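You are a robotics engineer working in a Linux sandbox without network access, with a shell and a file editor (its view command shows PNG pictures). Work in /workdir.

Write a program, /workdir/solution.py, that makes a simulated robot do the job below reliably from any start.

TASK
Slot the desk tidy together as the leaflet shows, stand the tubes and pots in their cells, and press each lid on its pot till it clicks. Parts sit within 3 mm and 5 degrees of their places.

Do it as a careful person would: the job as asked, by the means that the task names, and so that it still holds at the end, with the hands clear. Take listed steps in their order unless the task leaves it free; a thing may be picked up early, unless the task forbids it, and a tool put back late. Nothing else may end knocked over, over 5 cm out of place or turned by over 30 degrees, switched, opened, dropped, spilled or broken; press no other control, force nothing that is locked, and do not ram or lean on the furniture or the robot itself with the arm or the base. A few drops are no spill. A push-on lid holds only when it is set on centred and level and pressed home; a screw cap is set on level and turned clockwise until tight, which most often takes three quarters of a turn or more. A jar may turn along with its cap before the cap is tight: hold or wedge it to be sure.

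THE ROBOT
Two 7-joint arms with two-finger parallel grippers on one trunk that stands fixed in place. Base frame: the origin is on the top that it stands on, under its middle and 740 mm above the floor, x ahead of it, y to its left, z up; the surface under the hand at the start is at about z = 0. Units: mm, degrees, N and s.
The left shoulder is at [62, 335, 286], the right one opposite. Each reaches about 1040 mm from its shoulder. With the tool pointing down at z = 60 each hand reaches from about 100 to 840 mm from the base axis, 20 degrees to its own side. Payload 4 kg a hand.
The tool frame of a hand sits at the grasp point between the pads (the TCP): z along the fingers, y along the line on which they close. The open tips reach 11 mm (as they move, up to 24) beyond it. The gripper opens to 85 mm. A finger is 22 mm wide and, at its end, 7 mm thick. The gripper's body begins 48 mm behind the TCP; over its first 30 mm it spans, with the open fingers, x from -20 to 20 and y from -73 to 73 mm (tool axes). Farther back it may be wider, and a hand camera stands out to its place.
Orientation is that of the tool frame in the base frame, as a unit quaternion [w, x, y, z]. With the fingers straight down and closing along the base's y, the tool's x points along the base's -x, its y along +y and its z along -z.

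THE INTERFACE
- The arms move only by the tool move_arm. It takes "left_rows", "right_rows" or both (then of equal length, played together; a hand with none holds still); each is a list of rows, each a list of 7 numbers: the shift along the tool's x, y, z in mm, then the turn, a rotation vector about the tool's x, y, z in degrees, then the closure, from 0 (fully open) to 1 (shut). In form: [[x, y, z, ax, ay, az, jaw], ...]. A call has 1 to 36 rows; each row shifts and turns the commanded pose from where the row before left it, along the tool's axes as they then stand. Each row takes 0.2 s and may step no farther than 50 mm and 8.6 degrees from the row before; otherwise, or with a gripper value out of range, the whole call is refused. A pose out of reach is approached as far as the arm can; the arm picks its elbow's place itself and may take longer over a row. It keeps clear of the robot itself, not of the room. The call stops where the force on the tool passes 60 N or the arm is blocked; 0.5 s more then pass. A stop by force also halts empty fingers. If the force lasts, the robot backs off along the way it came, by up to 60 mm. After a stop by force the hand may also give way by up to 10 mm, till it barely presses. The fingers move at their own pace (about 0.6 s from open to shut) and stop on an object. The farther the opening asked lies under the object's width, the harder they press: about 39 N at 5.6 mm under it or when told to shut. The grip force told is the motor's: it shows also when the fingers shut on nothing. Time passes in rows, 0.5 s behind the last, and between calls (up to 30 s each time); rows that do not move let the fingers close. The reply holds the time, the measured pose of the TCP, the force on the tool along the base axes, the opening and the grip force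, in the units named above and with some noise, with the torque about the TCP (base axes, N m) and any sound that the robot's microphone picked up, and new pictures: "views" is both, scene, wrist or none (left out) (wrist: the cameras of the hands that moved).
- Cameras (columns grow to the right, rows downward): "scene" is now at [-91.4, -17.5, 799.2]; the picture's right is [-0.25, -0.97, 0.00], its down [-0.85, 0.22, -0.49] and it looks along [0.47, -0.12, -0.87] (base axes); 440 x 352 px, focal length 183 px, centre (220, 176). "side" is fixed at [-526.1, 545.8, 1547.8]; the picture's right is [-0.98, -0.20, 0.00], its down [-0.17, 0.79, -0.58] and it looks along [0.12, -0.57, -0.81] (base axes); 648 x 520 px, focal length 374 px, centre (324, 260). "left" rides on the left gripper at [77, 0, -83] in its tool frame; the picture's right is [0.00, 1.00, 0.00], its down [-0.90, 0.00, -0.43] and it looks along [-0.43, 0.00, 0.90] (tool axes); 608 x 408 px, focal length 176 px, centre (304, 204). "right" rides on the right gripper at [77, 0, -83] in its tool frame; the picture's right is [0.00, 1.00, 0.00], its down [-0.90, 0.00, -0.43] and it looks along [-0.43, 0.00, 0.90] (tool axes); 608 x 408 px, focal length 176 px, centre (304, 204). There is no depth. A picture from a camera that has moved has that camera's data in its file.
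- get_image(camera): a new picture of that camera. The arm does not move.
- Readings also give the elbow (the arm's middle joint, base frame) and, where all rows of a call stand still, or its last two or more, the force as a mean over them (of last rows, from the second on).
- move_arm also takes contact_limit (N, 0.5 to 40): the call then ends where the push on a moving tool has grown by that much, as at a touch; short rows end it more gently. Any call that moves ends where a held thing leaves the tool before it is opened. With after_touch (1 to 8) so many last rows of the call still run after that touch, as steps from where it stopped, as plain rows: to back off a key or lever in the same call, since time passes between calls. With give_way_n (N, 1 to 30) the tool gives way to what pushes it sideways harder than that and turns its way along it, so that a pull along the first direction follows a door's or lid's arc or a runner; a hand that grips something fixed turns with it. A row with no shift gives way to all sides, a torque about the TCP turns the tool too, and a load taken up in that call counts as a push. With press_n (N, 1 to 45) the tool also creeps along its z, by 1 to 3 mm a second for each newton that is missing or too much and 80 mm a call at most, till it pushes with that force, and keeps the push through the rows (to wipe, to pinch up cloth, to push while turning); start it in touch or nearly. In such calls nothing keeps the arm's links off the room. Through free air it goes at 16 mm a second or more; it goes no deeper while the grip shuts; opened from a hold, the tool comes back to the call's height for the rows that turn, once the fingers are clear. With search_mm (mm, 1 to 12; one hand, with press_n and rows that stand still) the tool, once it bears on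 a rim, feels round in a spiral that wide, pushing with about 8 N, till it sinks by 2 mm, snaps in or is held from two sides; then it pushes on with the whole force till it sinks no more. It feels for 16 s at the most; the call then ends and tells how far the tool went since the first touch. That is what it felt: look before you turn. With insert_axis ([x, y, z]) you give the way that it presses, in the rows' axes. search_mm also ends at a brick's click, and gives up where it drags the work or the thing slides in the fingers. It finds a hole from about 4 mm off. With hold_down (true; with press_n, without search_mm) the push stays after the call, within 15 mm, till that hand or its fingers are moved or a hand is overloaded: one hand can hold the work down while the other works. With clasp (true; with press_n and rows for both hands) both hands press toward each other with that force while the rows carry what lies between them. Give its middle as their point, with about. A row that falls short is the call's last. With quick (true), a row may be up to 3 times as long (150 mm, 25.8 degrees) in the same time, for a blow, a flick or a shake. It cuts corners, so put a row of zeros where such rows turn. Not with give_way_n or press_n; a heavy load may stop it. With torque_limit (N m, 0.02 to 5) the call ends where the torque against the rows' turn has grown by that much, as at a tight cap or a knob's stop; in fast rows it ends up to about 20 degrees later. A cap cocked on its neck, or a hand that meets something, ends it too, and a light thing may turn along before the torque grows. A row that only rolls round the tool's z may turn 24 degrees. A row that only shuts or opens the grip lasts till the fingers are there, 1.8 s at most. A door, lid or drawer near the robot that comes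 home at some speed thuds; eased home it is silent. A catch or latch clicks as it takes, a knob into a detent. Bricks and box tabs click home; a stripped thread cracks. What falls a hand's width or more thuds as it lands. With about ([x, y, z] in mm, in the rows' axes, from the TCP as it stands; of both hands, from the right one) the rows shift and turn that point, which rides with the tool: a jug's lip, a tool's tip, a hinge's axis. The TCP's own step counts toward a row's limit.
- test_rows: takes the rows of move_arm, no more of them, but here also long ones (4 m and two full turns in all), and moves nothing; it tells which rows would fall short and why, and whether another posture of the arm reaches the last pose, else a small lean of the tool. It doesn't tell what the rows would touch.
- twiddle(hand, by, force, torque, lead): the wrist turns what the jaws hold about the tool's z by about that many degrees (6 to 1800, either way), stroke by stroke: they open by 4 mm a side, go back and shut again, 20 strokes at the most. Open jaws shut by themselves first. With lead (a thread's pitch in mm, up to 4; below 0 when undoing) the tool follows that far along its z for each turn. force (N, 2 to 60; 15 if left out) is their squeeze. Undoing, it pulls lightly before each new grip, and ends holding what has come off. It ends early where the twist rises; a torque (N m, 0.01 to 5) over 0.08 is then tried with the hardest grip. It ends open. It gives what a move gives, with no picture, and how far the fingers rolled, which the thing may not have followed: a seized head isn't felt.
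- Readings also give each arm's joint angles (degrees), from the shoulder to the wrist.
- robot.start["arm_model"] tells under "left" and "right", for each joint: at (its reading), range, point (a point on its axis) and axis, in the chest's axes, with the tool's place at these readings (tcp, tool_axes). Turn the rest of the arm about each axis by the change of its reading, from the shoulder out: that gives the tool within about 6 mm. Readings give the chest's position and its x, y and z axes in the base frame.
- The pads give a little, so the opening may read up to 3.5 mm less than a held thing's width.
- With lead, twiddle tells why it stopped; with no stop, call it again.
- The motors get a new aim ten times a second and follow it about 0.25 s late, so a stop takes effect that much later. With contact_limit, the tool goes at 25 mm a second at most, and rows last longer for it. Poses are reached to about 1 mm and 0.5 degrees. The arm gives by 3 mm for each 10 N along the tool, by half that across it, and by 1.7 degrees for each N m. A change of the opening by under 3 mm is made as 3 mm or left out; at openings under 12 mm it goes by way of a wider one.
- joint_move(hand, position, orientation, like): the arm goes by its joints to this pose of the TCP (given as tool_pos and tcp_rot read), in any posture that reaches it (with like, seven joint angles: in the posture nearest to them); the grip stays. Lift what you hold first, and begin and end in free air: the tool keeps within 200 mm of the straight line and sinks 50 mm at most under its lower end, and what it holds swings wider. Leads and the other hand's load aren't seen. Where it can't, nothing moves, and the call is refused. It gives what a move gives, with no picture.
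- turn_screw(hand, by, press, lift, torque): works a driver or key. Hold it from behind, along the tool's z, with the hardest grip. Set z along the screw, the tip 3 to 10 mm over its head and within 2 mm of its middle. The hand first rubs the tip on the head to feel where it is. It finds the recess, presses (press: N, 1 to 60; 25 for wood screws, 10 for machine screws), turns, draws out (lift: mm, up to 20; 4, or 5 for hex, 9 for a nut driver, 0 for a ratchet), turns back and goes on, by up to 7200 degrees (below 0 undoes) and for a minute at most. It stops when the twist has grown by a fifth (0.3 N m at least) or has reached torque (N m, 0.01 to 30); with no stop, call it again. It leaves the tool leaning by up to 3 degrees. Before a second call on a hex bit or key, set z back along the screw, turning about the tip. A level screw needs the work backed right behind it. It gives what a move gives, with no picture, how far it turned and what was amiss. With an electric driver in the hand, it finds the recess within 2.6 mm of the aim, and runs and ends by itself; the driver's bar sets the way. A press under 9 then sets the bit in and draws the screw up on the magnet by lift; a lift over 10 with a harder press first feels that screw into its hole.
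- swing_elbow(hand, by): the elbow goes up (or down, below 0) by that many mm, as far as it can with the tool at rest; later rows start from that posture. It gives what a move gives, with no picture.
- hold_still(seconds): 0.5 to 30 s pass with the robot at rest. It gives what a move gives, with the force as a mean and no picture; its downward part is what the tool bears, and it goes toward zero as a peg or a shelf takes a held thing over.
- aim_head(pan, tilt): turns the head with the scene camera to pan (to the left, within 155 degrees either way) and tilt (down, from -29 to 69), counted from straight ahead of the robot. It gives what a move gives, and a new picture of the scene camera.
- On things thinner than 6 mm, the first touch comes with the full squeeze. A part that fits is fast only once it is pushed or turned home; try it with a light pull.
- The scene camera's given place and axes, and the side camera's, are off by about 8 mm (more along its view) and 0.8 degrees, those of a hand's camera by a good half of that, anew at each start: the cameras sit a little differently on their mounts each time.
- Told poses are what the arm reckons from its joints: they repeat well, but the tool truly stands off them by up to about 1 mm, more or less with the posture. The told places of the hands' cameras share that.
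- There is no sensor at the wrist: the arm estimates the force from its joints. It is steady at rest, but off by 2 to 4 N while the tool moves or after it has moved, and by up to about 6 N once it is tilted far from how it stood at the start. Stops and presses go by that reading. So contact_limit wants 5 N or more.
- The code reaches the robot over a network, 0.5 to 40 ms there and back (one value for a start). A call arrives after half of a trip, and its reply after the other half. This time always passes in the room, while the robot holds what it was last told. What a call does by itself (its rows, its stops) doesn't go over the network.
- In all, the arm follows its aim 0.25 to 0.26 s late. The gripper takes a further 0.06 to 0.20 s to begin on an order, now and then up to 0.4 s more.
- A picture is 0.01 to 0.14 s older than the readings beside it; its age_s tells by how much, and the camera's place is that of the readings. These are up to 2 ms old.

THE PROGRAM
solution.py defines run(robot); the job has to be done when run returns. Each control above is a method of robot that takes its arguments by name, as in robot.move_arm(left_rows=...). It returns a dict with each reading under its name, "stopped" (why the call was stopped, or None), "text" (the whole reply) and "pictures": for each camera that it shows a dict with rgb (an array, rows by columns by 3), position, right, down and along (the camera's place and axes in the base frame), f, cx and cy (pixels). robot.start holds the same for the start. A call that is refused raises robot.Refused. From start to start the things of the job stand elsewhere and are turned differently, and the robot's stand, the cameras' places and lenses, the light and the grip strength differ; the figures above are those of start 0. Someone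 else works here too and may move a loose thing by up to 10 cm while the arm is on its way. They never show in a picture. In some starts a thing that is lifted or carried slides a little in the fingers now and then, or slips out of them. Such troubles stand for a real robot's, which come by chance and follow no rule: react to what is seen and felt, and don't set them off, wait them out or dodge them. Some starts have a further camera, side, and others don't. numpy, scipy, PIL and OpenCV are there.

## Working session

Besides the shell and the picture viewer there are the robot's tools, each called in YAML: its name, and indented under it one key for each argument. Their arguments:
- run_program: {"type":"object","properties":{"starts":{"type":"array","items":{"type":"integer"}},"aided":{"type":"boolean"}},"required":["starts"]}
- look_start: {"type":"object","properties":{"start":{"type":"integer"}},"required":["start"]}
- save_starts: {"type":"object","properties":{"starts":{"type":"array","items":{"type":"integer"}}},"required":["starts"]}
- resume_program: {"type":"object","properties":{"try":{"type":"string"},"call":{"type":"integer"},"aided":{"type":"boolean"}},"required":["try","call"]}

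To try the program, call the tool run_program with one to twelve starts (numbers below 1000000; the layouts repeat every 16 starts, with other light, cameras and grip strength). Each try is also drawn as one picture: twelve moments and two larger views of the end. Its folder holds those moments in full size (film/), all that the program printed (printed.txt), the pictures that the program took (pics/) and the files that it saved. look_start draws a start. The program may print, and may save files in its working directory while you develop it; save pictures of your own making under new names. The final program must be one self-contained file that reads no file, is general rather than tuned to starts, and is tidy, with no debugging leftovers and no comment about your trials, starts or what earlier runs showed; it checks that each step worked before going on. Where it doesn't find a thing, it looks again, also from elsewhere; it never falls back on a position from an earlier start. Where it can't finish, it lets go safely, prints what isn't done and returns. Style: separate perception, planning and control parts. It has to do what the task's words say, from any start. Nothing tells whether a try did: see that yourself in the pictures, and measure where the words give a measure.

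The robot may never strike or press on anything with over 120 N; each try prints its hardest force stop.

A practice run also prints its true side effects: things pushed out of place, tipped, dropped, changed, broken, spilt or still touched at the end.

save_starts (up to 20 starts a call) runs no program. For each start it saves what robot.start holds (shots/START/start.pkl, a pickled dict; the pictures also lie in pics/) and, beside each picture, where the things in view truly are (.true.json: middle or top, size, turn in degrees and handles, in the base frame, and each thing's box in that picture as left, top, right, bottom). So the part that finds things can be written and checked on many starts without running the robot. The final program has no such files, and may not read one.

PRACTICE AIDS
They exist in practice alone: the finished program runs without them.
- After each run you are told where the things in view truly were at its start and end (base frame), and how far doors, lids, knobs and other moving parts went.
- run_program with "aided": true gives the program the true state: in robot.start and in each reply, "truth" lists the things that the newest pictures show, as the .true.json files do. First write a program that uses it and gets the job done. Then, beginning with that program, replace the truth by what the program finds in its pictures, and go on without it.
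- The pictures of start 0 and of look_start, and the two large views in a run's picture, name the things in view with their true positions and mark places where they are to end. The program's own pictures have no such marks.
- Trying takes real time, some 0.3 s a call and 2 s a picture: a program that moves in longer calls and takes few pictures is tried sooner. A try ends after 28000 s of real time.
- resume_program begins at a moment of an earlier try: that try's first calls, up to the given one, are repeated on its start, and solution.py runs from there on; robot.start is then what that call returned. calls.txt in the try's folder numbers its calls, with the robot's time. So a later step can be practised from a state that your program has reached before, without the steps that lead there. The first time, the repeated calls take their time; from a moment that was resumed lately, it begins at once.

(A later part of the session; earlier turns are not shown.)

```bash
cd /workdir/dev; cat src/50_job*
```

```text
# ======================================================================================
# Control: the job
# ======================================================================================

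class Stuck(Exception):
    """The job can't be finished."""


class Baffled(Stuck):
    """A part can't be got hold of as things stand."""


SURE = 0.28
FAINT = 0.08
CENTRED = 1.2


class Scout:
    """Moves the hands' cameras about and keeps the scene up to date.

    `strayed` tells where the parts that have gone astray were last, `stands` where a part can be put back.
    While it isn't `thorough`, it gives up soon on a part that is hard to find or to get at."""

    def __init__(self, robot):
        self.arms = [Arm(robot, "right"), Arm(robot, "left")]
        self.scene = Scene()
        self.strayed = {}
        self.stands = {}
        self.thorough = False

    @property
    def hold(self):
        return self.arm.hold

    def use(self, arm):
        """Goes on with this arm, once the other has made way; with None, both make way."""
        for other in self.arms:
            if other is not arm and apart(other.aim, parking_pose(other)) > 50.0:
                self.arm = other
                self.go(parking_pose(other))
        self.arm = arm

    def use_for(self, place):
        """Takes the arm that is well placed to look at a place."""
        def cost(arm):
            return abs(np.linalg.norm((arm.shoulder - place)[:2]) - 430.0) - 120.0 * (arm is self.arm)

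        self.use(min(self.arms, key=cost))

    def go(self, goal, height=LOOKING_HEIGHT):
        stopped = self.arm.travel(goal, height)
        for arm in self.arms:
            arm.check_hold(self.arm.reply)
        if stopped:
            raise Stuck(f"the {self.arm.side} arm didn't get through ({stopped})")

    def views_from(self, poses):
        views = []
        for pose in poses:
            self.arm.travel(pose, LOOKING_HEIGHT)
            views.append(self.arm.look())
        return views

    def overview(self, place, distance):
        """Views of a place from three sides, from high up."""
        self.arm.asked = FULL_OPENING
        return self.views_from(overview_poses(self.arm, place, distance))

    def look_round(self, place):
        """Views of a place from all round, in which the known things near it are looked at again."""
        self.use_for(place)
        self.arm.asked = FULL_OPENING
        views = self.views_from(ring_poses(self.arm, place, obstacles(None, self.scene, self.arms)))
        scene = self.scene
        if np.linalg.norm(scene.base.pos - place) < 200.0:
            self.locate_tidy(views)
        for part, pose in list(scene.loose.items()):
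            if np.linalg.norm(pose.pos - place) < 130.0 and part not in self.strayed:
                blockers = scene.solids(but=[part])
                if isinstance(part, Panel):
                    fit = fit_standing_panel(views, part, scene.seat(part), blockers)
                else:
                    fit = fit_round(views, part, pose, blockers)
                note('neighbour', part, fit, pose)
                if fit.share() > 0.3:
                    scene.loose[part] = fit.pose
        return views

    def survey(self):
        """Finds the base, sets each hand's camera true on it, and finds the parts."""
        self.arms[1].swing_to(parking_pose(self.arms[1]))
        self.arms[0].swing_to(survey_poses(self.arms[0])[0])
        views = []
        for arm in self.arms:
            self.use(arm)
            own = self.views_from(survey_poses(arm))
            self.set_camera_true(own)
            for view in own:
                view.remount(arm.mount)
            views += own
        for rack in RACKS:
            self.locate_rack(rack, views)
        for parts in (TUBES + POTS, LIDS):
            self.locate_round(parts, views)
        self.stands = dict(self.scene.loose)

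    def set_camera_true(self, views):
        """Finds the base and, from close views of it, how the camera sits on the hand."""
        for _ in range(3):
            base = max((find_bare_base(view) for view in views), key=Fit.count)
            if base.share() > 0.6 and base.count() > 150:
                close_views = self.views_from(calibration_poses(self.arm, base.pose))
                mount, fit = calibrate(close_views, base.pose)
                note('calibrated', mount, fit)
                if fit.share() > 0.7 and front_redness(close_views, fit.pose) > 0.1:
                    self.arm.mount, self.scene.base = mount, fit.pose
                    return
            views = self.overview(np.array([250.0, 0.0, 0.0]), 420.0)
        raise Stuck("the base was not found")

    def locate_rack(self, rack, views):
        """Enters a rack and its panels in the scene, once a close look has left no doubt which way round it stands."""
        for distance in (240.0, 280.0, 320.0):
            place = find_rack(views, rack, self.scene.base)
            self.use_for(place.pos)
            views = self.overview(place.pos, distance)
            fit, other_way = fit_rack_both_ways(views, rack, place)
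            note('rack', rack, fit, other_way)
            if fit.count(FLUTES) > max(40.0, 1.3 * other_way.count(FLUTES)) and fit.share() > 0.3:
                self.scene.racks[rack] = fit.pose
                self.scene.loose.update({panel: self.scene.seat(panel) for panel in rack.panels})
                return
            views += self.overview(MEETING_PLACE * [1, 1, 0], 380.0)
        raise Stuck(f"the {rack.name} was not found")

    def locate_round(self, parts, views):
        """Enters cups or lids in the scene, the plainest first, so that none of them is taken for another."""
        def sighting_of(part):
            return find_round(views, part, Area(*TABLE), self.scene)

        for part in sorted(parts, key=lambda part: -sighting_of(part).sureness):
            sighting = sighting_of(part)
            note('found', part, sighting)
            if sighting.sureness > SURE:
                self.scene.loose[part] = sighting.pose
            else:
                with contextlib.suppress(Baffled):
                    self.search_for(part, sighting.pose.pos if sighting.pose else MEETING_PLACE)

    def locate_tidy(self, views, blockers=(), trifle=0.0):
        """Brings the base's pose up to date, unless it has shifted by less than a trifle."""
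        scene = self.scene
        fit = follow_tidy(views, scene, blockers)
        note('track', self, fit)
        if fit.share() < 0.42:
            moved = find_tidy(views, scene, blockers)
            note('refound', self, moved)
            fit = moved if moved.share() > max(0.45, fit.share() + 0.12) else fit
        if fit.share() > 0.33 and fit.count() > 25 and apart(fit.pose, scene.base) >= trifle:
            scene.base = fit_tidy(views, scene, fit.pose, blockers, (2, 2), grid_only=True).pose

    def spot(self, part, views, place):
        """The likeliest pose that the views show for a missing part."""
        grounds = [] if isinstance(part, Panel) else [(Area(*TABLE), 0.0), (around(place, 150.0), BASE_TOP)]
        if isinstance(part, Lid):
            grounds.append((around(place, 150.0), BASE_TOP + part.pot.height - PLUG / 3))
        sightings = [find_round(views, part, area, self.scene, z) for area, z in grounds]
        if all(sighting.sureness < 2 * SURE for sighting in sightings):
            sightings.append(find_any_way(views, part, self.scene, place, 150.0))
        best = max(sightings, key=by_sureness)
        if isinstance(part, Cup) and best.pose:
            best.pose = right_way_up(views, part, best.pose, self.strayed[part], self.scene)
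        return best

    def search_near(self, part, place):
        """The likeliest sighting of a part round a place; a sign of it off to the side is followed up."""
        for _ in range(2):
            views = self.look_round(place)
            if len(views) < 2:
                break
            sighting = self.spot(part, views, place)
            note('searched', self, part, sighting, place)
            if sighting.sureness > SURE / 2:
                sign = sighting.pose.apply(part.middle) * [1, 1, 0]
            else:
                sign = place if isinstance(part, Panel) else likely_place(views, part, self.scene)
            if np.linalg.norm(sign - place) < 70.0:
                return sighting
            place = sign
        return Sighting(0.0, None)

    def search_for(self, part, last):
        """Looks for a part round the place where it last was, and then all over the table."""
        self.scene.loose.pop(part, None)
        self.scene.fitted.pop(part, None)
        self.strayed[part] = last = last * [1, 1, 0]
        places = [np.array([x, y, 0.0]) for x in (220.0, 440.0) for y in (-300.0, -60.0, 180.0) if self.thorough]
        best = Sighting(SURE / 2 if self.thorough else SURE, None)
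        for place in sorted([last, *places], key=lambda place: np.linalg.norm(place - last)):
            best = max(best, self.search_near(part, place), key=by_sureness)
            if best.sureness > 1.3 * SURE:
                break
        if not best.pose:
            raise Baffled(f"the {part.name} was not found")
        self.note_found(part, best.pose)

    def note_found(self, part, pose):
        """Enters a part that was missing in the scene."""
        scene = self.scene
        self.strayed[part] = pose.apply(part.middle)
        if isinstance(part, Panel) and pose.tilt < 12.0:
            if np.linalg.norm(pose.pos - scene.base.apply(part.home.pos)) < 2.5:
                scene.fitted[part] = part.home
                return
            if np.linalg.norm(pose.pos - scene.seat(part).pos) < 2.5:
                pose = scene.seat(part)
                del self.strayed[part]
        elif pose.tilt < UPRIGHT:
            pose = level(*pose.pos[:2], pose.pos[2] if pose.pos[2] > 5.0 else 0.0)
        scene.loose[part] = pose

    def sight(self, part, views):
        """A loose part's pose about where it was (None if it is gone), and how far its top leans aside."""
        scene, was = self.scene, self.scene.loose[part]
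        if not isinstance(part, Panel):
            sighting = sight_round(views, part, was, scene.solids(but=[part]))
            if sighting.sureness <= SURE:
                sighting = max(sighting, find_round(views, part, around(was.pos, 130.0), scene), key=by_sureness)
            note('confirm', part, sighting)
            enough = FAINT if apart(sighting.pose, was) < 4.0 else SURE
            return sighting.pose if sighting.sureness > enough else None, 0.0
        rack = next(rack for rack in RACKS if part in rack.panels)
        fit = fit_rack(views, rack, scene.racks[rack], [panel for panel in rack.panels if panel in scene.loose])
        seat = fit.pose @ rack.seat(part) if fit.share() > 0.4 else scene.seat(part)
        own = fit_standing_panel(views, part, seat)
        note('confirm', part, fit, own)
        return seat if own.share() > 0.25 else None, top_offset(part, own.pose, seat)

    def track(self, trifle=0.0):
        """Looks how the held part sits in the fingers, and where the tidy is."""
        view = self.arm.look()
        if self.hold:
            self.hold.update(view)
        self.locate_tidy([view], [self.hold.solid(view.tool)] if self.hold else [], trifle)
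        return view

    def inspect(self, part):
        """Looks straight down on a fitted part.  Returns its pose in the base's frame; None if it isn't there."""
        scene = self.scene
        self.go(overhead(self.arm, (scene.base @ part.home).apply(part.height * UP)))
        views = [self.track()]
        guess, blockers = scene.base @ part.home, scene.solids(but=[part])
        if isinstance(part, Panel):
            fit = fit_standing_panel(views, part, guess, blockers)
        else:
            fit = fit_round(views, part, guess, blockers, (6, 3, 2))
            scene.play = measure_play(views, scene)
        pose = scene.base.inverse() @ fit.pose
        note('inspect', self, part, fit, pose)
        return pose if fit.share() > 0.4 else None


class Handler(Scout):
    """Takes parts into a hand, however they stand or lie, and sets them down."""

    def __init__(self, robot):
        super().__init__(robot)
        self.pull_slipped = False

    def reach(self, goal, way_out):
        """Brings the fingers to the goal, the last bit against the way out.  Returns whether nothing was in the way."""
        above = goal.shifted((DEEPEST + 8.0) * way_out)
        self.go(above)
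        self.arm.settle(above, 0.4)
        return not self.arm.guide(above, straight(above, goal, 5.0), contact_limit=8.0)

    def withdraw(self, opening, way_out=UP):
        """Opens the fingers and draws back."""
        arm = self.arm
        arm.hold = None
        arm.grip(min(opening, FULL_OPENING))
        arm.move(arm.aim.shifted((DEEPEST + 8.0) * way_out), 10.0)
        arm.move(arm.aim.at_height(max(arm.aim.pos[2], LOOKING_HEIGHT + 20.0)))

    def give_up_grip(self, opening, way_out):
        """Draws back from a grip that has failed, and keeps later grips off that spot."""
        note('missed', self)
        self.scene.bumps.append(self.arm.tips)
        self.withdraw(opening, way_out)

    def grip_top(self, part, pose):
        """Shuts the fingers on the top of a part.  Returns whether they hold it."""
        arm = self.arm
        arm.grip(gripping_opening(part))
        note('grip', self)
        if abs(arm.opening - part.width) < 2.5:
            taken = between_pads(part, pose.inverse() @ arm.pose)
            arm.hold = Hold(part, arm.opening, taken, taken, arm.look() if isinstance(part, Panel) else None)
        return bool(arm.hold)

    def take_standing(self, part, plan, vouched):
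        """Grips a part by its top, after a look whether it is still there.  Returns whether that worked.

        Where earlier looks have vouched for its place, one poor view doesn't count against them."""
        scene, planned_at = self.scene, self.scene.loose[part]
        self.use(plan.arm)
        arm = self.arm
        arm.asked = approach_opening(part)
        tool = spun(planned_at, plan.spin_from) @ plan.grasp
        self.go(tool.at_height(max(LOOKING_HEIGHT, planned_at.pos[2] + 150.0)))
        views = [arm.look()]
        seen, aside = self.sight(part, views)
        seen = seen or (planned_at if vouched else None)
        if not seen:
            self.search_for(part, planned_at.pos)
            return False
        scene.loose[part] = seen
        if apart(seen, planned_at) > 8.0:
            return False
        pose = spun(seen, plan.spin_from)
        arm.asked = opening = approach_opening(part) + 2.0 * max(0.0, aside - 1.0)
        clear = self.reach(pose @ plan.grasp, UP)
        still, _ = self.sight(part, [*views[:isinstance(part, Panel)], arm.look()])
        if clear and (apart(still, seen) < 4.0 if still else vouched) and self.grip_top(part, pose):
< truncated lines 326-412 >
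...lf.scene.loose[panel]
        if not self.pinch(panel, pinch):
            return None
        giver, taker = sorted(self.arms, key=lambda arm: arm is not pinch.arm)
        self.go(pinch.goal @ giver.hold.grasp, pinch.goal.pos[2])
        views, guess = [giver.look()], giver.hold.pose(giver.pose)
        self.arm, taker.asked = taker, approach_opening(panel) + 10.0
        views += self.views_from(poses_beside(panel, guess, taker))
        fit = fit_held_by_edges(views, panel, guess)
        pose = fit_any_way(views[1:], panel, fit.pose, reaches=(2, 1.5), slack=(1, 1, 1, 0.5, 0.5, 0.5)).pose
        plan = plan_passing(panel, pose, giver.pose, giver.opening, taker, scene, obstacles(panel, scene, self.arms))
        note('offered', self, panel, fit, pose, guess, plan)
        if plan and fit.share() > 0.4:
            if self.reach(pose @ plan.grasp, pose.rot[:, 2]) and self.grip_top(panel, pose):
                self.arm = giver
                self.withdraw(pinch.width + 12.0, -giver.pose.rot[:, 2])
                self.use(taker)
                return plan
            self.give_up_grip(approach_opening(panel) + 10.0, pose.rot[:, 2])
        self.use(giver)
        self.set_down(lay)
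        self.search_for(panel, lay.pos)
        return None

    def set_down(self, pose):
        """Brings the held part to a pose on the table or on a tray, and lets it go there."""
        arm, opening = self.arm, self.hold.opening + 9.0
        goal = pose @ self.hold.grasp
        self.go(goal.at_height(self.carrying_height()), self.carrying_height())
        if not arm.move(goal.shifted(15.0 * UP), 10.0, contact_limit=10.0):
            arm.move(goal.shifted(-6.0 * UP), 3.0, contact_limit=6.0)
        note('set down', self, goal.pos)
        self.withdraw(opening, -arm.pose.rot[:, 2])

    def carrying_height(self):
        return TALLEST + 35.0 + np.linalg.norm(self.hold.grasp.pos)

    def pick_up_panel(self, panel, may_drag):
        """Takes one step toward holding a fallen panel by its top.  Returns the plan for it once it is so held."""
        scene, middle = self.scene, self.scene.loose[panel].apply(panel.middle)
        pinch = plan_handover(panel, scene, self.arms)
        note('handover', panel, pinch)
        awkward = not pinch or (may_drag and pinch.cost > AWKWARD)
        if awkward and not self.thorough and np.linalg.norm(middle - scene.base.pos) > 150.0:
            raise Baffled(f"the {panel.name} lies badly")
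        drag = plan_drag(panel, scene, self.arms, self.pull_slipped) if awkward else None
        if drag:
            note('drag', drag)
            self.drag(panel, drag)
        elif pinch:
            return self.hand_over(panel, pinch)
        else:
            scene.bumps.clear()
            self.search_for(panel, middle)
        return None

    def stand_up(self, part):
        """Stands a fallen cup or lid up again, where it or a fitted part stood before."""
        scene = self.scene
        places = [pose.pos for other, pose in self.stands.items() if other is part or other in scene.fitted]
        pinch = plan_standing_up(part, [*places, scene.loose[part].apply(part.middle)], scene, self.arms)
        note('standing up', part, pinch)
        if not pinch:
            raise Baffled(f"the {part.name} lies out of the fingers' reach")
        if self.pinch(part, pinch):
            self.set_down(pinch.goal)
            self.search_for(part, pinch.goal.pos)

    def take(self, part):
        """Gets the part into a hand, held by its top.  Returns the plan for it; None if it turns out to be fitted."""
        scene = self.scene
        scene.bumps.clear()
        if part not in scene.loose:
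            self.search_for(part, self.strayed.get(part, MEETING_PLACE))
        for tries in range(8):
            if part in scene.fitted:
                return None
            plan = plan_taking(part, scene, self.arms, self.arm)
            if plan:
                note('plan', part, plan)
                if not isinstance(part, Panel) and (part not in self.stands or scene.loose[part].pos[2] < 5.0):
                    self.stands[part] = scene.loose[part]
                leaning = isinstance(part, Panel) and part in self.strayed
                taken = self.take_leaning(part, plan) if leaning else self.take_standing(part, plan, vouched=tries > 1)
                plan = plan if taken else None
            elif isinstance(part, Panel):
                plan = self.pick_up_panel(part, may_drag=tries % 3 < 2)
            else:
                self.stand_up(part)
            if plan:
                return plan
        raise Baffled(f"the {part.name} could not be taken")


class Job(Handler):
    """Fits the parts in the leaflet's order."""

    def tool_for(self, pose):
        """The tool's pose that brings the held part to a pose in the base's frame."""
        return self.scene.base @ pose @ self.hold.grasp

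    def misplacement(self, target):
        """How far the held part is off the target: a shift in the base's axes, and the tilt."""
        pose = self.scene.base.inverse() @ self.hold.pose(self.arm.pose)
        return pose.pos - target.pos, pose.tilt

    def carry_over(self, target):
        """Carries the held part to above its place, and looks there how things stand."""
        height = self.carrying_height()
        for _ in range(3):
            goal = self.tool_for(target).at_height(height)
            self.go(goal, height)
            self.track()
            if apart(self.tool_for(target), goal) < 15.0:
                break

    def hover(self, pose):
        """Brings the held part exactly to a pose in the base's frame, after a last look.  Returns the tool's pose."""
        for _ in range(3):
            self.carry_over(pose)
            self.arm.move(self.tool_for(pose.shifted(UP)))
            before = self.scene.base
            self.track(trifle=5.0)
            if self.scene.base is before:
                break
        goal = self.tool_for(pose)
        self.arm.move(goal)
        self.arm.settle(goal, 0.3)
        return goal

    def seated(self, target):
        """Whether the held part has gone all the way down, and a panel level too."""
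        part = self.hold.part
        self.hold.update(self.arm.look())
        shift, tilt = self.misplacement(target)
        note('seated', self, shift, tilt)
        if isinstance(part, Panel):
            return shift[2] < (4.0 if part in self.strayed else 2.2) and tilt < 2.0
        return shift[2] < 27.0

    def slot_sloping(self, panel, target):
        """Tilts the held panel into its groove, feeling to the sides if it catches.  Returns whether it is in."""
        for aside, beyond in ((0.0, 0.0), (0.0, 2.0), (1.5, 2.0), (-1.5, 2.0), (3.0, 4.0), (-3.0, 4.0)):
            legs = tilt_in(panel, self.hold, aside, beyond)
            start = self.hover(legs[0][0])
            dip, slide, rest = ([self.tool_for(pose) for pose in leg] for leg in legs)
            if not self.arm.guide(start, dip[1:], contact_limit=7.0):
                self.arm.guide(slide[0], slide[1:], contact_limit=9.0)
                self.arm.guide(slide[-1], rest, contact_limit=12.0)
                if self.seated(target):
                    return True
            note('retry', self)
            self.arm.move(self.arm.aim.shifted(14.0 * UP), 4.0)
        return False

    def lower_in(self, part, target):
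        """Lowers the held part into its place, feeling to the sides if it catches.  Returns whether it is in."""
        for aside in ((0, 0), (0, 0), (0, 1), (0, -1), (1, 0), (-1, 0), (0, 2), (0, -2)):
            pose = target @ level(*(1.5 if isinstance(part, Panel) else 4.0) * np.array(aside), 0.0)
            start = self.hover(pose.shifted(entry_height(part) * UP))
            end = self.tool_for(self.scene.play @ pose.shifted(-5.0 * UP))
            self.arm.guide(start, straight(start, end, 4.0), contact_limit=8.0)
            if self.seated(target):
                return True
            self.arm.move(self.arm.aim.at_height(start.pos[2]), 8.0)
        return False

    def press_on(self, lid, target):
        """Sets the held lid on its pot and presses it.  Returns whether it has clicked."""
        for _ in range(2):
            pose = Pose(self.scene.fitted[lid.pot].pos + (lid.pot.height - PLUG) * UP, target.rot)
            start = self.hover(pose.shifted(entry_height(lid) * UP))
            self.arm.guide(start, straight(start, self.tool_for(pose.shifted(-3.0 * UP)), 2.0), contact_limit=8.0)
            note('touch', self, self.misplacement(pose))
            for options in ({}, {"search_mm": 5.0}):
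                clicked = self.arm.press(28.0, **options)
                note('press', self, self.misplacement(pose))
                if clicked:
                    return True
            self.arm.move(self.arm.aim.at_height(start.pos[2]), 4.0)
        return False

    def let_go(self, part):
        """Lets a fitted part go.  Returns where the tool stood, in the base's frame."""
        self.arm.hold = None
        self.arm.grip(release_opening(part))
        stood = self.scene.base.inverse() @ self.arm.pose
        self.withdraw(release_opening(part))
        return stood

    def centre(self, part, stood):
        """Shifts a cup, or a pot by its lid's knob, to its place in its cell.  Returns whether it is there.

        It is gripped again just where the tool stood when it was let go, so only the shift need be exact."""
        for tries_left in range(3, -1, -1):
            pose = self.inspect(part)
            if not pose:
                return False
            self.scene.fitted[part] = pose
            if apart(pose, self.scene.place(part)) < CENTRED or not tries_left:
                return True
            arm, tool = self.arm, self.scene.base @ stood
            self.reach(tool, UP)
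            arm.settle(tool, 0.3)
            arm.grip(gripping_opening(part))
            shift = self.scene.base.rot @ (self.scene.place(part).pos - pose.pos)
            lifted = arm.pose.shifted(2.0 * UP + shift)
            arm.follow([arm.aim.shifted(2.0 * UP), arm.aim.shifted(2.0 * UP + shift)])
            arm.settle(lifted, 0.3)
            arm.move(arm.aim.shifted(-2.0 * UP))
            note('shifted', self, shift)
            stood = self.let_go(part)

    def straighten(self, panel):
        """Sets a sloping panel upright if it leans in its groove, as the slotted panels need it."""
        pose = self.inspect(panel)
        aside = top_offset(panel, pose, panel.home) if pose else 0.0
        plan = aside > 2.5 and plan_taking(panel, self.scene, self.arms, self.arm)
        if plan and plan.cost < CRAMPED:
            self.use(plan.arm)
            self.arm.asked = approach_opening(panel) + 2.0 * aside
            if self.reach(self.scene.base @ panel.home @ plan.grasp, UP):
                self.arm.grip(gripping_opening(panel))
            note('straightened', self, aside)
            self.let_go(panel)

    def install(self, part):
        """Takes a part and fits it, or looks where it has got to instead."""
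        if part is SLOTTED[0]:
            for panel in SLOPING:
                self.straighten(panel)
        plan = self.take(part)
        if not plan:
            return
        target = spun(part.home, plan.spin_to)
        fitting = self.slot_sloping if part in SLOPING else self.press_on if part in LIDS else self.lower_in
        if isinstance(part, Panel) and part in self.strayed:
            self.check_grip()
        fits = fitting(part, target)
        if not fits and isinstance(part, Panel):
            self.check_grip()
            fits = fitting(part, target)
        if fits:
            stood = self.let_go(part)
            self.scene.fitted[part] = part.home
            if self.inspect(part) if isinstance(part, Panel) else self.centre(part, stood):
                return
        else:
            self.set_down(self.stands[part])
        self.search_for(part, self.arm.pose.pos)

    def fit(self, part):
        """Goes on till the part is seen to be in its place."""
        for _ in range(5):
            try:
                self.install(part)
            except Dropped as drop:
                note('DROPPED', self)
                self.search_for(part, *drop.args)
            if part in self.scene.fitted:
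                return
        raise Baffled(f"the {part.name} would not go in")

    def do_step(self, parts):
        """Fits the parts of one step.  One that is hard to get at waits till the others are out of its way."""
        for thorough in (False, True) if len(parts) > 1 else (True,):
            self.thorough = thorough
            for part in parts:
                if part in self.scene.fitted:
                    continue
                if part in self.strayed:
                    self.scene.loose.pop(part, None)
                try:
                    self.fit(part)
                except Baffled:
                    if thorough:
                        raise

    def review(self, part):
        """A last look at a tube or at a lidded pot, which is centred again if it has shifted."""
        pose = self.inspect(part)
        if not pose:
            self.search_for(part, self.scene.base.apply(part.home.pos))
            self.fit(part)
        elif apart(pose, self.scene.place(part)) > 1.5 * CENTRED:
            self.scene.fitted[part] = pose
            plan = plan_taking(part, self.scene, self.arms, self.arm)
            if plan and plan.cost < CRAMPED:
                self.use(plan.arm)
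                self.arm.asked = release_opening(part)
                self.centre(part, spun(pose, plan.spin_from) @ plan.grasp)

    def do(self):
        self.survey()
        for step in STEPS:
            self.do_step(step)
        for part in TUBES + LIDS:
            self.review(part)

    def empty_hand(self):
        """Sets down what the hand holds: where it stood or, failing that, right below."""
        with contextlib.suppress(Stuck):
            if self.hold.part in self.stands:
                self.set_down(self.stands[self.hold.part])
        if self.hold:
            self.arm.move(self.arm.aim.at_height(0.0), 5.0, contact_limit=8.0)
            self.withdraw(self.hold.opening + 9.0)

    def clear_hands(self):
        """Empties both hands and takes them out of the way."""
        for arm in self.arms:
            if arm.hold:
                self.arm = arm
                with contextlib.suppress(Dropped):
                    self.empty_hand()
        self.use(None)


def run(robot):
    job = Job(robot)
    try:
        job.do()
    except Exception as trouble:  # Whatever it is, the hands have to be cleared.
        note('trouble', trouble)
        missing = ", ".join(part.name for part in PARTS if part not in job.scene.fitted)
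        print(f"Not finished: {trouble}.  Not fitted: {missing or 'none'}.")
    with contextlib.suppress(Stuck, robot.Refused):
        job.clear_hands()
```

```bash
cd /workdir/dev; sed -n 320,415p src/50_job.py
```

```text
            return False
        pose = spun(seen, plan.spin_from)
        arm.asked = opening = approach_opening(part) + 2.0 * max(0.0, aside - 1.0)
        clear = self.reach(pose @ plan.grasp, UP)
        still, _ = self.sight(part, [*views[:isinstance(part, Panel)], arm.look()])
        if clear and (apart(still, seen) < 4.0 if still else vouched) and self.grip_top(part, pose):
            self.lift_off(part)
            return True
        self.give_up_grip(opening, UP)
        self.search_for(part, seen.pos)
        return False

    def take_leaning(self, panel, plan):
        """Straddles a strayed panel's top edge, swings it upright and grips it.  Returns whether that worked."""
        pose = self.scene.loose[panel]
        self.use(plan.arm)
        arm, (gap, opening) = self.arm, straddle(panel, pose)
        start, goal = astride(panel, pose, plan.grasp, gap, opening), panel.stood_up(pose) @ plan.grasp
        arm.asked = opening
        self.reach(start, -start.rot[:, 2])
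        note('astride', self, start.pos)
        if np.linalg.norm(arm.pose.pos - start.pos) < 4.5:
            arm.follow(righting(panel, pose, plan.grasp, opening), contact_limit=10.0)
            arm.asked = approach_opening(panel)
            above = goal @ level(0.0, 0.0, min(0.0, goal.local(arm.aim.pos)[2]))
            arm.follow(straight(arm.aim, above, 4.0) + straight(above, goal, 5.0), contact_limit=10.0)
            note('righted', self, goal.pos)
            if apart(arm.pose, goal) < 6.0 and self.grip_top(panel, panel.stood_up(pose)):
                self.lift_off(panel)
                return True
        self.give_up_grip(approach_opening(panel), -start.rot[:, 2])
        self.search_for(panel, pose.apply(panel.middle))
        return False

    def lift_off(self, part):
        del self.scene.loose[part]
        self.arm.move(self.arm.aim.shifted(15.0 * UP), 5.0)

    def check_grip(self):
        """Holds a panel up, so that the other hand's camera can tell how it sits in the fingers."""
        holder, hold = self.arm, self.hold
        self.go(showing_pose(), self.carrying_height())
        reference = holder.look()
        hold.update(reference)
        guess = hold.pose(holder.pose)
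        self.arm, = (arm for arm in self.arms if arm is not holder)
        self.arm.asked = FULL_OPENING
        fit = fit_held_by_top(self.views_from(poses_facing(guess.apply(hold.part.middle), self.arm)), hold.part, guess)
        self.use(holder)
        note('checked', self, hold.part, fit, guess)
        if fit.share() > 0.6:
            grasp = between_pads(hold.part, fit.pose.inverse() @ reference.tool)
            holder.hold = Hold(hold.part, hold.opening, grasp, grasp, reference)

    def pinch(self, part, pinch):
        """Grips a fallen part across its width and lifts it a little.  Returns whether that worked."""
        self.use(pinch.arm)
        arm, way_out, opening = self.arm, -pinch.tool.rot[:, 2], min(FULL_OPENING, pinch.width + 11.0)
        arm.asked = opening
        if not self.reach(pinch.tool, way_out) and np.linalg.norm(arm.pose.pos - pinch.tool.pos) > 3.0:
            arm.move(pinch.tool, 4.0, contact_limit=8.0)
        note('pinching', self, pinch)
        if np.linalg.norm(arm.pose.pos - pinch.tool.pos) < 5.0:
            arm.grip(pinch.width - 9.0)
            note('pinched', self, pinch)
            if abs(arm.opening - pinch.width) < 6.0:
                grasp = self.scene.loose[part].inverse() @ arm.pose
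                arm.hold = Hold(part, arm.opening, grasp, grasp)
                self.lift_off(part)
                return True
        self.give_up_grip(opening, way_out)
        self.search_for(part, pinch.tool.pos)
        return False

    def drag(self, panel, drag):
        """Shifts a fallen panel with the shut fingers, and looks where it has got to."""
        self.use(drag.arm)
        arm, middle = self.arm, self.scene.loose[panel].apply(panel.middle)
        arm.asked = 0.0
        if drag.on_face:
            self.reach(drag.tool.shifted(-8.0 * UP), UP)
            arm.move(arm.aim.shifted(drag.shift), 4.0, press_n=7.0)
        elif not self.reach(drag.tool, UP) or arm.move(arm.aim.shifted(drag.shift), 5.0, contact_limit=10.0):
            self.scene.bumps.append(arm.tips)
        note('dragged', self)
        self.withdraw(0.0)
        self.search_for(panel, middle + arm.pose.pos - drag.tool.pos)
        gone = (self.scene.poses()[panel].apply(panel.middle) - middle) @ drag.shift / (drag.shift @ drag.shift)
        self.pull_slipped = drag.on_face and gone < 0.3

    def hand_over(self, panel, pinch):
        """Picks up a lying panel and passes it to the other hand.  Returns that hand's plan; None if it failed."""
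        scene, lay = self.scene, self.scene.loose[panel]
        if not self.pinch(panel, pinch):
            return None
        giver, taker = sorted(self.arms, key=lambda arm: arm is not pinch.arm)
```

```bash
cd /workdir/dev; cat src/27_fallen.py
```

```text
# ======================================================================================
# Perception: fallen parts
# ======================================================================================

def brownness(rgb):
    """A measure of colour that shadows hardly change: grey board is low in it, wood middling, brown board high."""
    logs = np.log(rgb + 6.0)
    return logs[..., 0] - logs[..., 2] + 0.16 * logs.mean(-1)


def likeness(part, rgb, wood):
    """How far each pixel's colour speaks for the part, from -1 to 1, where bare wood shows the colour `wood`."""
    if isinstance(part, Panel):
        browner = brownness(rgb) - brownness(wood)
        greener = np.log((rgb[..., 1] + 6.0) / (rgb[..., 0] + 6.0) * wood[0] / wood[1])
        votes = np.min([browner - part.shade[0], part.shade[1] - browner, 0.3 - greener], 0) / 0.06
    else:
        votes = 4.0 * tint(part, rgb.reshape(-1, 3)).reshape(rgb.shape[:2]) - 1.0
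    return np.clip(votes, -1.0, 1.0) * np.clip(rgb.max(-1) / 60.0, 0.0, 1.0) ** 2


class Witness:
    """What a view shows beyond the known things: colours, at half its size, and edges."""

    def __init__(self, view, scene, look_alikes):
        self.view, self.votes = view, None
        rows, columns = np.mgrid[0:view.rgb.shape[0]:2, 0:view.rgb.shape[1]:2] + 0.5
        sideways = (np.dstack([columns, rows]) - view.centre) / view.focal
        rays = view.camera.apply(np.dstack([sideways, np.ones_like(rows)]))
        trays, parts, alike = (np.min([solid.entry(view.camera.pos, rays) for solid in solids], 0).clip(max=2000.0)
                               for solids in (map(Solid, scene.trays()), scene.solids(), look_alikes))
        self.depth = np.float32(np.minimum(trays, parts))
        self.rgb = cv2.resize(view.rgb, rows.shape[::-1], interpolation=cv2.INTER_AREA)
        self.wood = self.rgb[(view.free[::2, ::2] > 0) & (trays < parts)]
        self.explained = cv2.dilate(np.uint8(alike < np.minimum(trays, parts + 1.0)), np.ones((3, 3))) > 0
        logs = cv2.GaussianBlur(np.log(view.rgb + 15.0), (0, 0), 0.8)
        slopes = (np.gradient(logs, axis=1) + 1j * np.gradient(logs, axis=0)) ** 2
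        known = np.kron(cv2.morphologyEx(self.depth, cv2.MORPH_GRADIENT, np.ones((3, 3))) > 14.0, np.ones((2, 2)))
        slopes = slopes.mean(-1) / (np.abs(slopes).mean(-1) + 0.035 ** 2) * view.free * (1.0 - 0.6 * known)
        self.edges = cv2.GaussianBlur(np.float32(np.dstack([slopes.real, slopes.imag])), (0, 0), 0.8)

    def ask_for(self, part, wood):
        votes = np.minimum(likeness(part, self.rgb, wood), np.where(self.explained, 0.2, 1.0))
        self.votes = np.float32(votes * self.view.free[::2, ::2])

    def _sight(self, points):
        view = self.view
        pixels = view.project(points)
        depth = view.pick(self.depth, pixels / 2 - 0.25, cv2.INTER_NEAREST)
        return pixels, (points - view.camera.pos) @ view.camera.rot[:, 2] < depth + 4.0

    def colour(self, points):
        """How far the colour at rows of points speaks for the part asked for; 0 where they are hidden."""
        pixels, in_sight = self._sight(points)
        return self.view.pick(self.votes, pixels / 2 - 0.25) * in_sight

    def halo(self, corners):
        """How far the colour just outside the outline of each row of corners speaks for the part too."""
        pixels, ways = self.view.project(corners), circle(1.0, 0.0, 12)[:, :2]
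        middles = pixels.mean(1, keepdims=True)
        reach = ((pixels - middles) @ ways.T).max(1) + 4.0
        return self.view.pick(self.votes, (middles + reach[..., None] * ways) / 2 - 0.25).clip(0.0).mean(1)

    def lines(self, points, ahead):
        """How well the picture's edges run from rows of points toward those ahead, from -1 to 1."""
        pixels, in_sight = self._sight(points)
        run, edges = (self.view.project(ahead) - pixels) @ [1, 1j], self.view.pick(self.edges, pixels) @ [1, -1j]
        return -(edges * run ** 2).real / (np.abs(run) ** 2 + 1e-3) * in_sight


def panel_lines(panel, x=0.0, spacing=4.0):
    """The border and the sides of the notches in a plane of a panel."""
    border = panel.border() + [x, 0.0, 0.0]
    return (sum(line_edge(a, b, unit((a + b) / 2 - border.mean(0)), ANY_CHANGE, 0, spacing)
                for a, b in zip(border, np.roll(border, -1, 0)))
            + sum(line_edge([x, y + side * NOTCH / 2, low + 1.0], [x, y + side * NOTCH / 2, high - 1.0], [0, side, 0],
                            ANY_CHANGE, NOTCHES, spacing) for y, low, high in panel.notches for side in (-1, 1)))


class Search:
    """A search for a part that may lie any way up.  Many poses are tried at once, each as its middle and its axes."""

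    def __init__(self, views, part, scene):
        self.part = part
        unlike = [other for other in PARTS if isinstance(other, Panel) and not isinstance(part, Panel)]
        look_alikes = [*scene.solids(but=unlike), *scene.leaflets(12.0)]
        self.witnesses = [Witness(view, scene, look_alikes) for view in views]
        wood = np.concatenate([witness.wood for witness in self.witnesses])
        for witness in self.witnesses:
            witness.ask_for(part, np.median(wood, 0) if len(wood) else np.array([200.0, 175.0, 145.0]))
        self.tops = np.concatenate([pose.apply(other.outline()[::4]) for other, pose in scene.poses().items()])
        self.supports, self.trays = KDTree(self.tops), [Solid(tray) for tray in scene.trays()]
        self.random = np.random.default_rng(0)

    def _placed(self, points, middles, axes):
        return (points - self.part.middle) @ axes.transpose(0, 2, 1) + middles[:, None]

    def _cuts(self, middles, axes):
        """How many points on the tops of known things lie above the panel; an upright one may be slotted into them."""
        panel, tops = self.part, self.tops[np.linalg.norm(self.tops - middles.mean(0), axis=1) < 260.0]
        local = (tops - middles[:, None]) @ axes + panel.middle
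        drop = local[..., 0] / np.where(np.abs(axes[:, 2:, 0]) < 0.2, np.inf, axes[:, 2:, 0])
        y, z = local[..., 1] - drop * axes[:, 2:, 1], local[..., 2] - drop * axes[:, 2:, 2]
        return ((drop > 6.0) & (np.abs(y) < panel.half_length - 4.0) & (z > 4.0) & (z < panel.top(y) - 4.0)).sum(1)

    def _afloat(self, middles, lowest):
        """How unlikely it is that the part rests as high as it does, for want of a known thing near it."""
        gaps = self.supports.query(middles)[0] - np.linalg.norm(self.part.corners() - self.part.middle, axis=1).max()
        return 0.03 * np.minimum(lowest - BASE_TOP - 10.0, gaps + 20.0).clip(0.0)

    def _buried(self, points):
        """How much more of each row of points lies inside a tray than that of a panel in a groove does."""
        inside = np.any([(points @ tray.normals.T + tray.offsets).max(-1) < -1.5 for tray in self.trays], 0)
        return (inside.mean(1) - 0.35).clip(0.0)

    def _panel_scores(self, middles, axes, sharp):
        panel, lines, border = self.part, panel_lines(self.part, spacing=12.0), self.part.border(6.0)
        halo = np.linspace(border, np.roll(border, -1, 0), 4, endpoint=False).reshape(-1, 3)
        inside, outside, starts, ends = (self._placed(points, middles, axes) for points in
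                                         (panel.filling(), halo, lines.points, lines.points + lines.along))
        scores = []
        for witness in self.witnesses:
            facing = (unit(witness.view.camera.pos - middles) * axes[:, :, 0]).sum(1)
            score = np.abs(facing) ** 0.5 * (witness.colour(inside).mean(1) - witness.colour(outside).clip(0.0).mean(1))
            to_face = (np.sign(facing)[:, None] * BOARD / 2 * axes[:, :, 0])[:, None]
            scores.append(score + 1.5 * witness.lines(starts + to_face, ends + to_face).mean(1) if sharp else score)
        return np.mean(scores, 0) - 0.1 * self._cuts(middles, axes).clip(max=5) - 2.0 * self._buried(inside)

    def scores(self, middles, axes, sharp=True):
        """How well the views bear the poses out: by colour, and with `sharp` by edges too."""
        corners = self._placed(self.part.corners(), middles, axes)
        lowest = corners[..., 2].min(1)
        unlikely = -0.1 * lowest.clip(max=0.0) + self._afloat(middles, lowest)
        if isinstance(self.part, Panel):
            return self._panel_scores(middles, axes, sharp) - unlikely
        inside = self._placed(self.part.filling(), middles, axes)
        scores = [witness.colour(inside).mean(1) - witness.halo(corners) for witness in self.witnesses]
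        return np.mean(scores, 0) - unlikely

    def _scatter(self, place, reach, number, yaw=None):
        """Random poses round a place, mostly such as things come to rest in; with a yaw, leaning ones along it."""
        def often(usual, unusual):
            return np.where(self.random.random(number) < 0.6, usual, unusual)

        uniform = partial(self.random.uniform, size=number)
        if yaw is None:
            angles = np.c_[often(self.random.choice([-90, 0, 90], number) + uniform(-12, 12), uniform(-180, 180)),
                           often(uniform(-3, 3), self.random.normal(0, 18, number)), uniform(0, 360)]
            rest = often(uniform(0, BASE_TOP), uniform(0, 90))
        else:
            angles = np.c_[uniform(-60, 60), often(uniform(-2, 2), uniform(-10, 10)), yaw + uniform(-6, 6)]
            rest = often(uniform(RACK_FLOOR, BASE_TOP + 2.0), uniform(BASE_TOP, 55.0))
        axes = Rotation.from_euler("yxz", angles, degrees=True).as_matrix()
        lowest = self._placed(self.part.corners(), np.zeros((number, 3)), axes)[..., 2].min(1)
        return place * [1, 1, 0] + np.c_[uniform(-reach, reach), uniform(-reach, reach), rest - lowest], axes

    def guesses(self, place, reach, yaw=None, count=8):
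        """The likeliest poses round a place: the best of many, improved by ever smaller random steps."""
        batches = [self._scatter(place, reach, 10000, yaw) for _ in range(6 if yaw is None else 3)]
        scores = np.concatenate([self.scores(*batch, sharp=yaw is not None) for batch in batches])
        middles, axes = (np.concatenate(values) for values in zip(*batches))
        rounds = list(zip((1000, 600, 400, 300, 200, 150, 100, 60, 60, 60), np.geomspace(12.0, 1.5, 10)))
        for keep, step in rounds if yaw is None else rounds[5:]:
            brood = 6000 // keep
            parents = np.repeat(np.argsort(-scores)[:keep], brood)
            steps = step * self.random.normal(size=(len(parents), 6)) * self.random.random((len(parents), 1))
            steps[::brood] = 0.0
            middles, axes = middles[parents] + steps[:, :3], axes[parents] @ turn(steps[:, 3:] * [1, 2, 1])
            scores = self.scores(middles, axes, sharp=step < 7.0)
            best = scores.reshape(keep, brood).argmax(1) + brood * np.arange(keep)
            middles, axes, scores = middles[best], axes[best], scores[best]
        poses = []
        for index in np.argsort(-scores):
            pose = Pose(middles[index] - axes[index] @ self.part.middle, axes[index])
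            if all(np.linalg.norm(pose.pos - other.pos) > 5.0 for other in poses):
                poses.append(pose)
        return poses[:count]


def likely_place(views, part, scene):
    """The place on the table where the views show a fallen cup's or a lid's colour best."""
    search, grid = Search(views, part, scene), Area(*TABLE, 8.0)
    middles = np.c_[grid.x.ravel(), grid.y.ravel(), np.full(grid.x.size, min(part.height / 2, CUP_RADIUS))]
    ways_up = [about_z(yaw) @ turn([0.0, 90.0 * isinstance(part, Cup), 0.0]) for yaw in (0.0, 45.0, 90.0, 135.0)]
    scores = np.max([search.scores(middles, np.tile(axes, (len(middles), 1, 1))) for axes in ways_up], 0)
    return middles[scores.argmax()] * [1, 1, 0]


def edges_any_way(part, view, pose):
    """The edges that a part shows plainly in the view."""
    eye = pose.local(view.camera.pos)
    if isinstance(part, Panel):
        lines = panel_lines(part, math.copysign(BOARD / 2, eye[0]))
        sight = unit(eye - lines.points)
        return lines[np.where(lines.label == NOTCHES, np.abs(sight[:, 0]) > 0.35, (sight * lines.across).sum(1) < 0.15)]
    if isinstance(part, Cup):
        bodies = [cylinder(CUP_RADIUS, 0.0, part.height)]
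        ends = circle_edge(CUP_BORE, part.height * (eye[2] > 0.0), -1.0)
        plain = np.abs(unit(eye - ends.points)[:, 2]) > 0.2 if not 0.0 < eye[2] < part.height else []
    else:
        bodies = [cylinder(CUP_RADIUS, PLUG, LID_DISC), cylinder(CUP_BORE, 0.0, PLUG),
                  cylinder(KNOB_RADIUS, LID_DISC, part.height, 12)]
        ends = circle_edge(KNOB_RADIUS, part.height, 1.0, BLUE, KNOB, 20)
        plain = unit(eye - ends.points)[:, 2] > 0.2
    return silhouette(view, pose, bodies, ANY_CHANGE) + ends[plain]


def fit_any_way(views, part, guess, blockers=(), reaches=(5, 3, 2, 1.5), slack=(6, 6, 6, 8, 8, 8)):
    """A part's pose near the guess, whichever way up it is."""
    panels = [(part, level(0.0, 0.0, 0.0))] if isinstance(part, Panel) else []
    slack = slack if panels else [*slack[:5], 0.0]
    return fit_edges(views, partial(edges_any_way, part), guess, slack, reaches, blockers, panels=panels)


def flat_guesses(views, panel, place, reach):
    """Poses round a place in which a panel, lying flat on the table or on a tray, has its edges borne out best."""
    for face, z in itertools.product((1.0, -1.0), (BOARD / 2, BASE_TOP + BOARD / 2)):
        flat = Pose(z * UP, turn([0.0, -90.0 * face, 0.0])) @ level(*-panel.middle)
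        edges = panel_lines(panel, face * BOARD / 2, 2.0).placed(flat)
        edges = replace(edges, points=edges.points.round(3))
        for _, found in around(place, reach + 50.0).search(views, edges, np.arange(0.0, 360.0, 2.0), count=2):
            yield found @ flat


def find_any_way(views, part, scene, place, reach):
    """The likeliest pose for a part that has fallen round a place.

    A panel is known by its colour, flutes and notches; it is likelier to lie flat, or to stand in or by its groove."""
    search, blockers = Search(views, part, scene), [*scene.solids(), *map(Solid, scene.trays(BASE_TOP - 3.0))]

    def judged(guess, favour=1.0, **options):
        fit = fit_any_way(views, part, guess, blockers, **options)
        score, colour = (search.scores(fit.pose.apply([part.middle]), fit.pose.rot[None], sharp)[0]
                         for sharp in (True, False))
        flutes = fit.count(FLUTES) / max(40, sum(match.expected for match in fit.matches[len(views):]))
        marks = np.clip(max(colour, 0.0) / 0.5 + flutes / 0.6 + fit.count(NOTCHES) / 150, 0.1, 1.0)
        sureness = favour * marks * fit.share() ** 2 * np.clip(score, 0.0, 1.0) ** 0.5
        note('judged', part, fit, score, favour)
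        return sureness * favour ** 1.5 * fit.count() ** 0.7 * (1.0 + flutes), Sighting(sureness, fit.pose)

    verdicts = [judged(pose) for guess in search.guesses(place, reach) for pose in (guess, part.turned_over(guess))]
    if isinstance(part, Panel):
        verdicts += [judged(guess) for guess in flat_guesses(views, part, place, reach)]
        for groove in (scene.seat(part), scene.base @ part.home):
            if np.linalg.norm(groove.pos - place) < reach:
                verdicts += [judged(guess) for guess in search.guesses(groove.pos, 70.0, groove.yaw, 5)]
                verdicts.append(judged(groove, 1.4, reaches=(2, 1.5), slack=(1, 0.3, 0, 0, 3, 0)))
        best = max(verdicts, key=first)[1].pose
        verdicts += [judged(part.laid_flat(best, z), 1.1, slack=(0.3, 6, 6, 8, 0, 0))
                     for z in (BOARD / 2, BASE_TOP + BOARD / 2)]
    return max(verdicts, key=first)[1]


def hollowness(views, pot, pose, blockers):
    """How far the views show a pot's top as a hole, which is dark or unevenly lit, and not as its even card foot."""
    rings = np.r_[circle(5.0, pot.height, 6), circle(11.0, pot.height, 12)], circle(CUP_RADIUS - 1.8, pot.height)
    total = 0.0
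    for view in views:
        facing = unit(pose.local(view.camera.pos) - pot.height * UP)[2]
        disc, rim = (np.log(view.colours(pose.apply(points), blockers)[:, 0] + 6.0) for points in rings)
        if facing > 0.2 and min(len(disc), len(rim)) > 8:
            total += facing * np.clip(np.percentile(rim, 75) - np.median(disc) + 2.0 * disc.std() - 1.25, -0.6, 0.6)
    return total


def right_way_up(views, cup, pose, last, scene):
    """Which end of a cup is its top: a pot's is open; a tube's is the higher, or the farther from its last place."""
    ways = (pose, cup.turned_over(pose))
    if cup in POTS:
        return max(ways, key=lambda way: hollowness(views, cup, way, scene.solids(but=[cup])))
    return min(ways, key=lambda way: np.linalg.norm(way.pos - last) + 10.0 * max(0.0, way.tilt - 95.0))


# ======================================================================================
# Perception: held parts
# ======================================================================================

def fit_held_by_edges(views, panel, guess):
    """The pose of a panel that is held by its edges, where it may have slid along or swung."""
    fits = [fit_any_way(views, panel, guess.nudged([0, along, 0, 0, 0, swing]), reaches=(4, 2, 1.5))
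            for along in (0.0, -7.0, 7.0, -14.0, 14.0) for swing in (0.0, -8.0, 8.0)]
    return max(fits, key=Fit.count)


def fit_held_by_top(views, panel, guess):
    """The pose of a panel that is held by its faces, anywhere near the guess in its own plane."""
    fits = [fit_any_way(views, panel, guess.nudged([0, along, up, pitch, 0, 0]), reaches=(4, 2, 1.5),
                        slack=(1, 9, 9, 9, 0.5, 0.5))
            for along, up, pitch in itertools.product((0.0, -9.0, 9.0), (0.0, -8.0, 8.0, -16.0), (0.0, -6.0, 6.0))]
    return max(fits, key=Fit.count)
```

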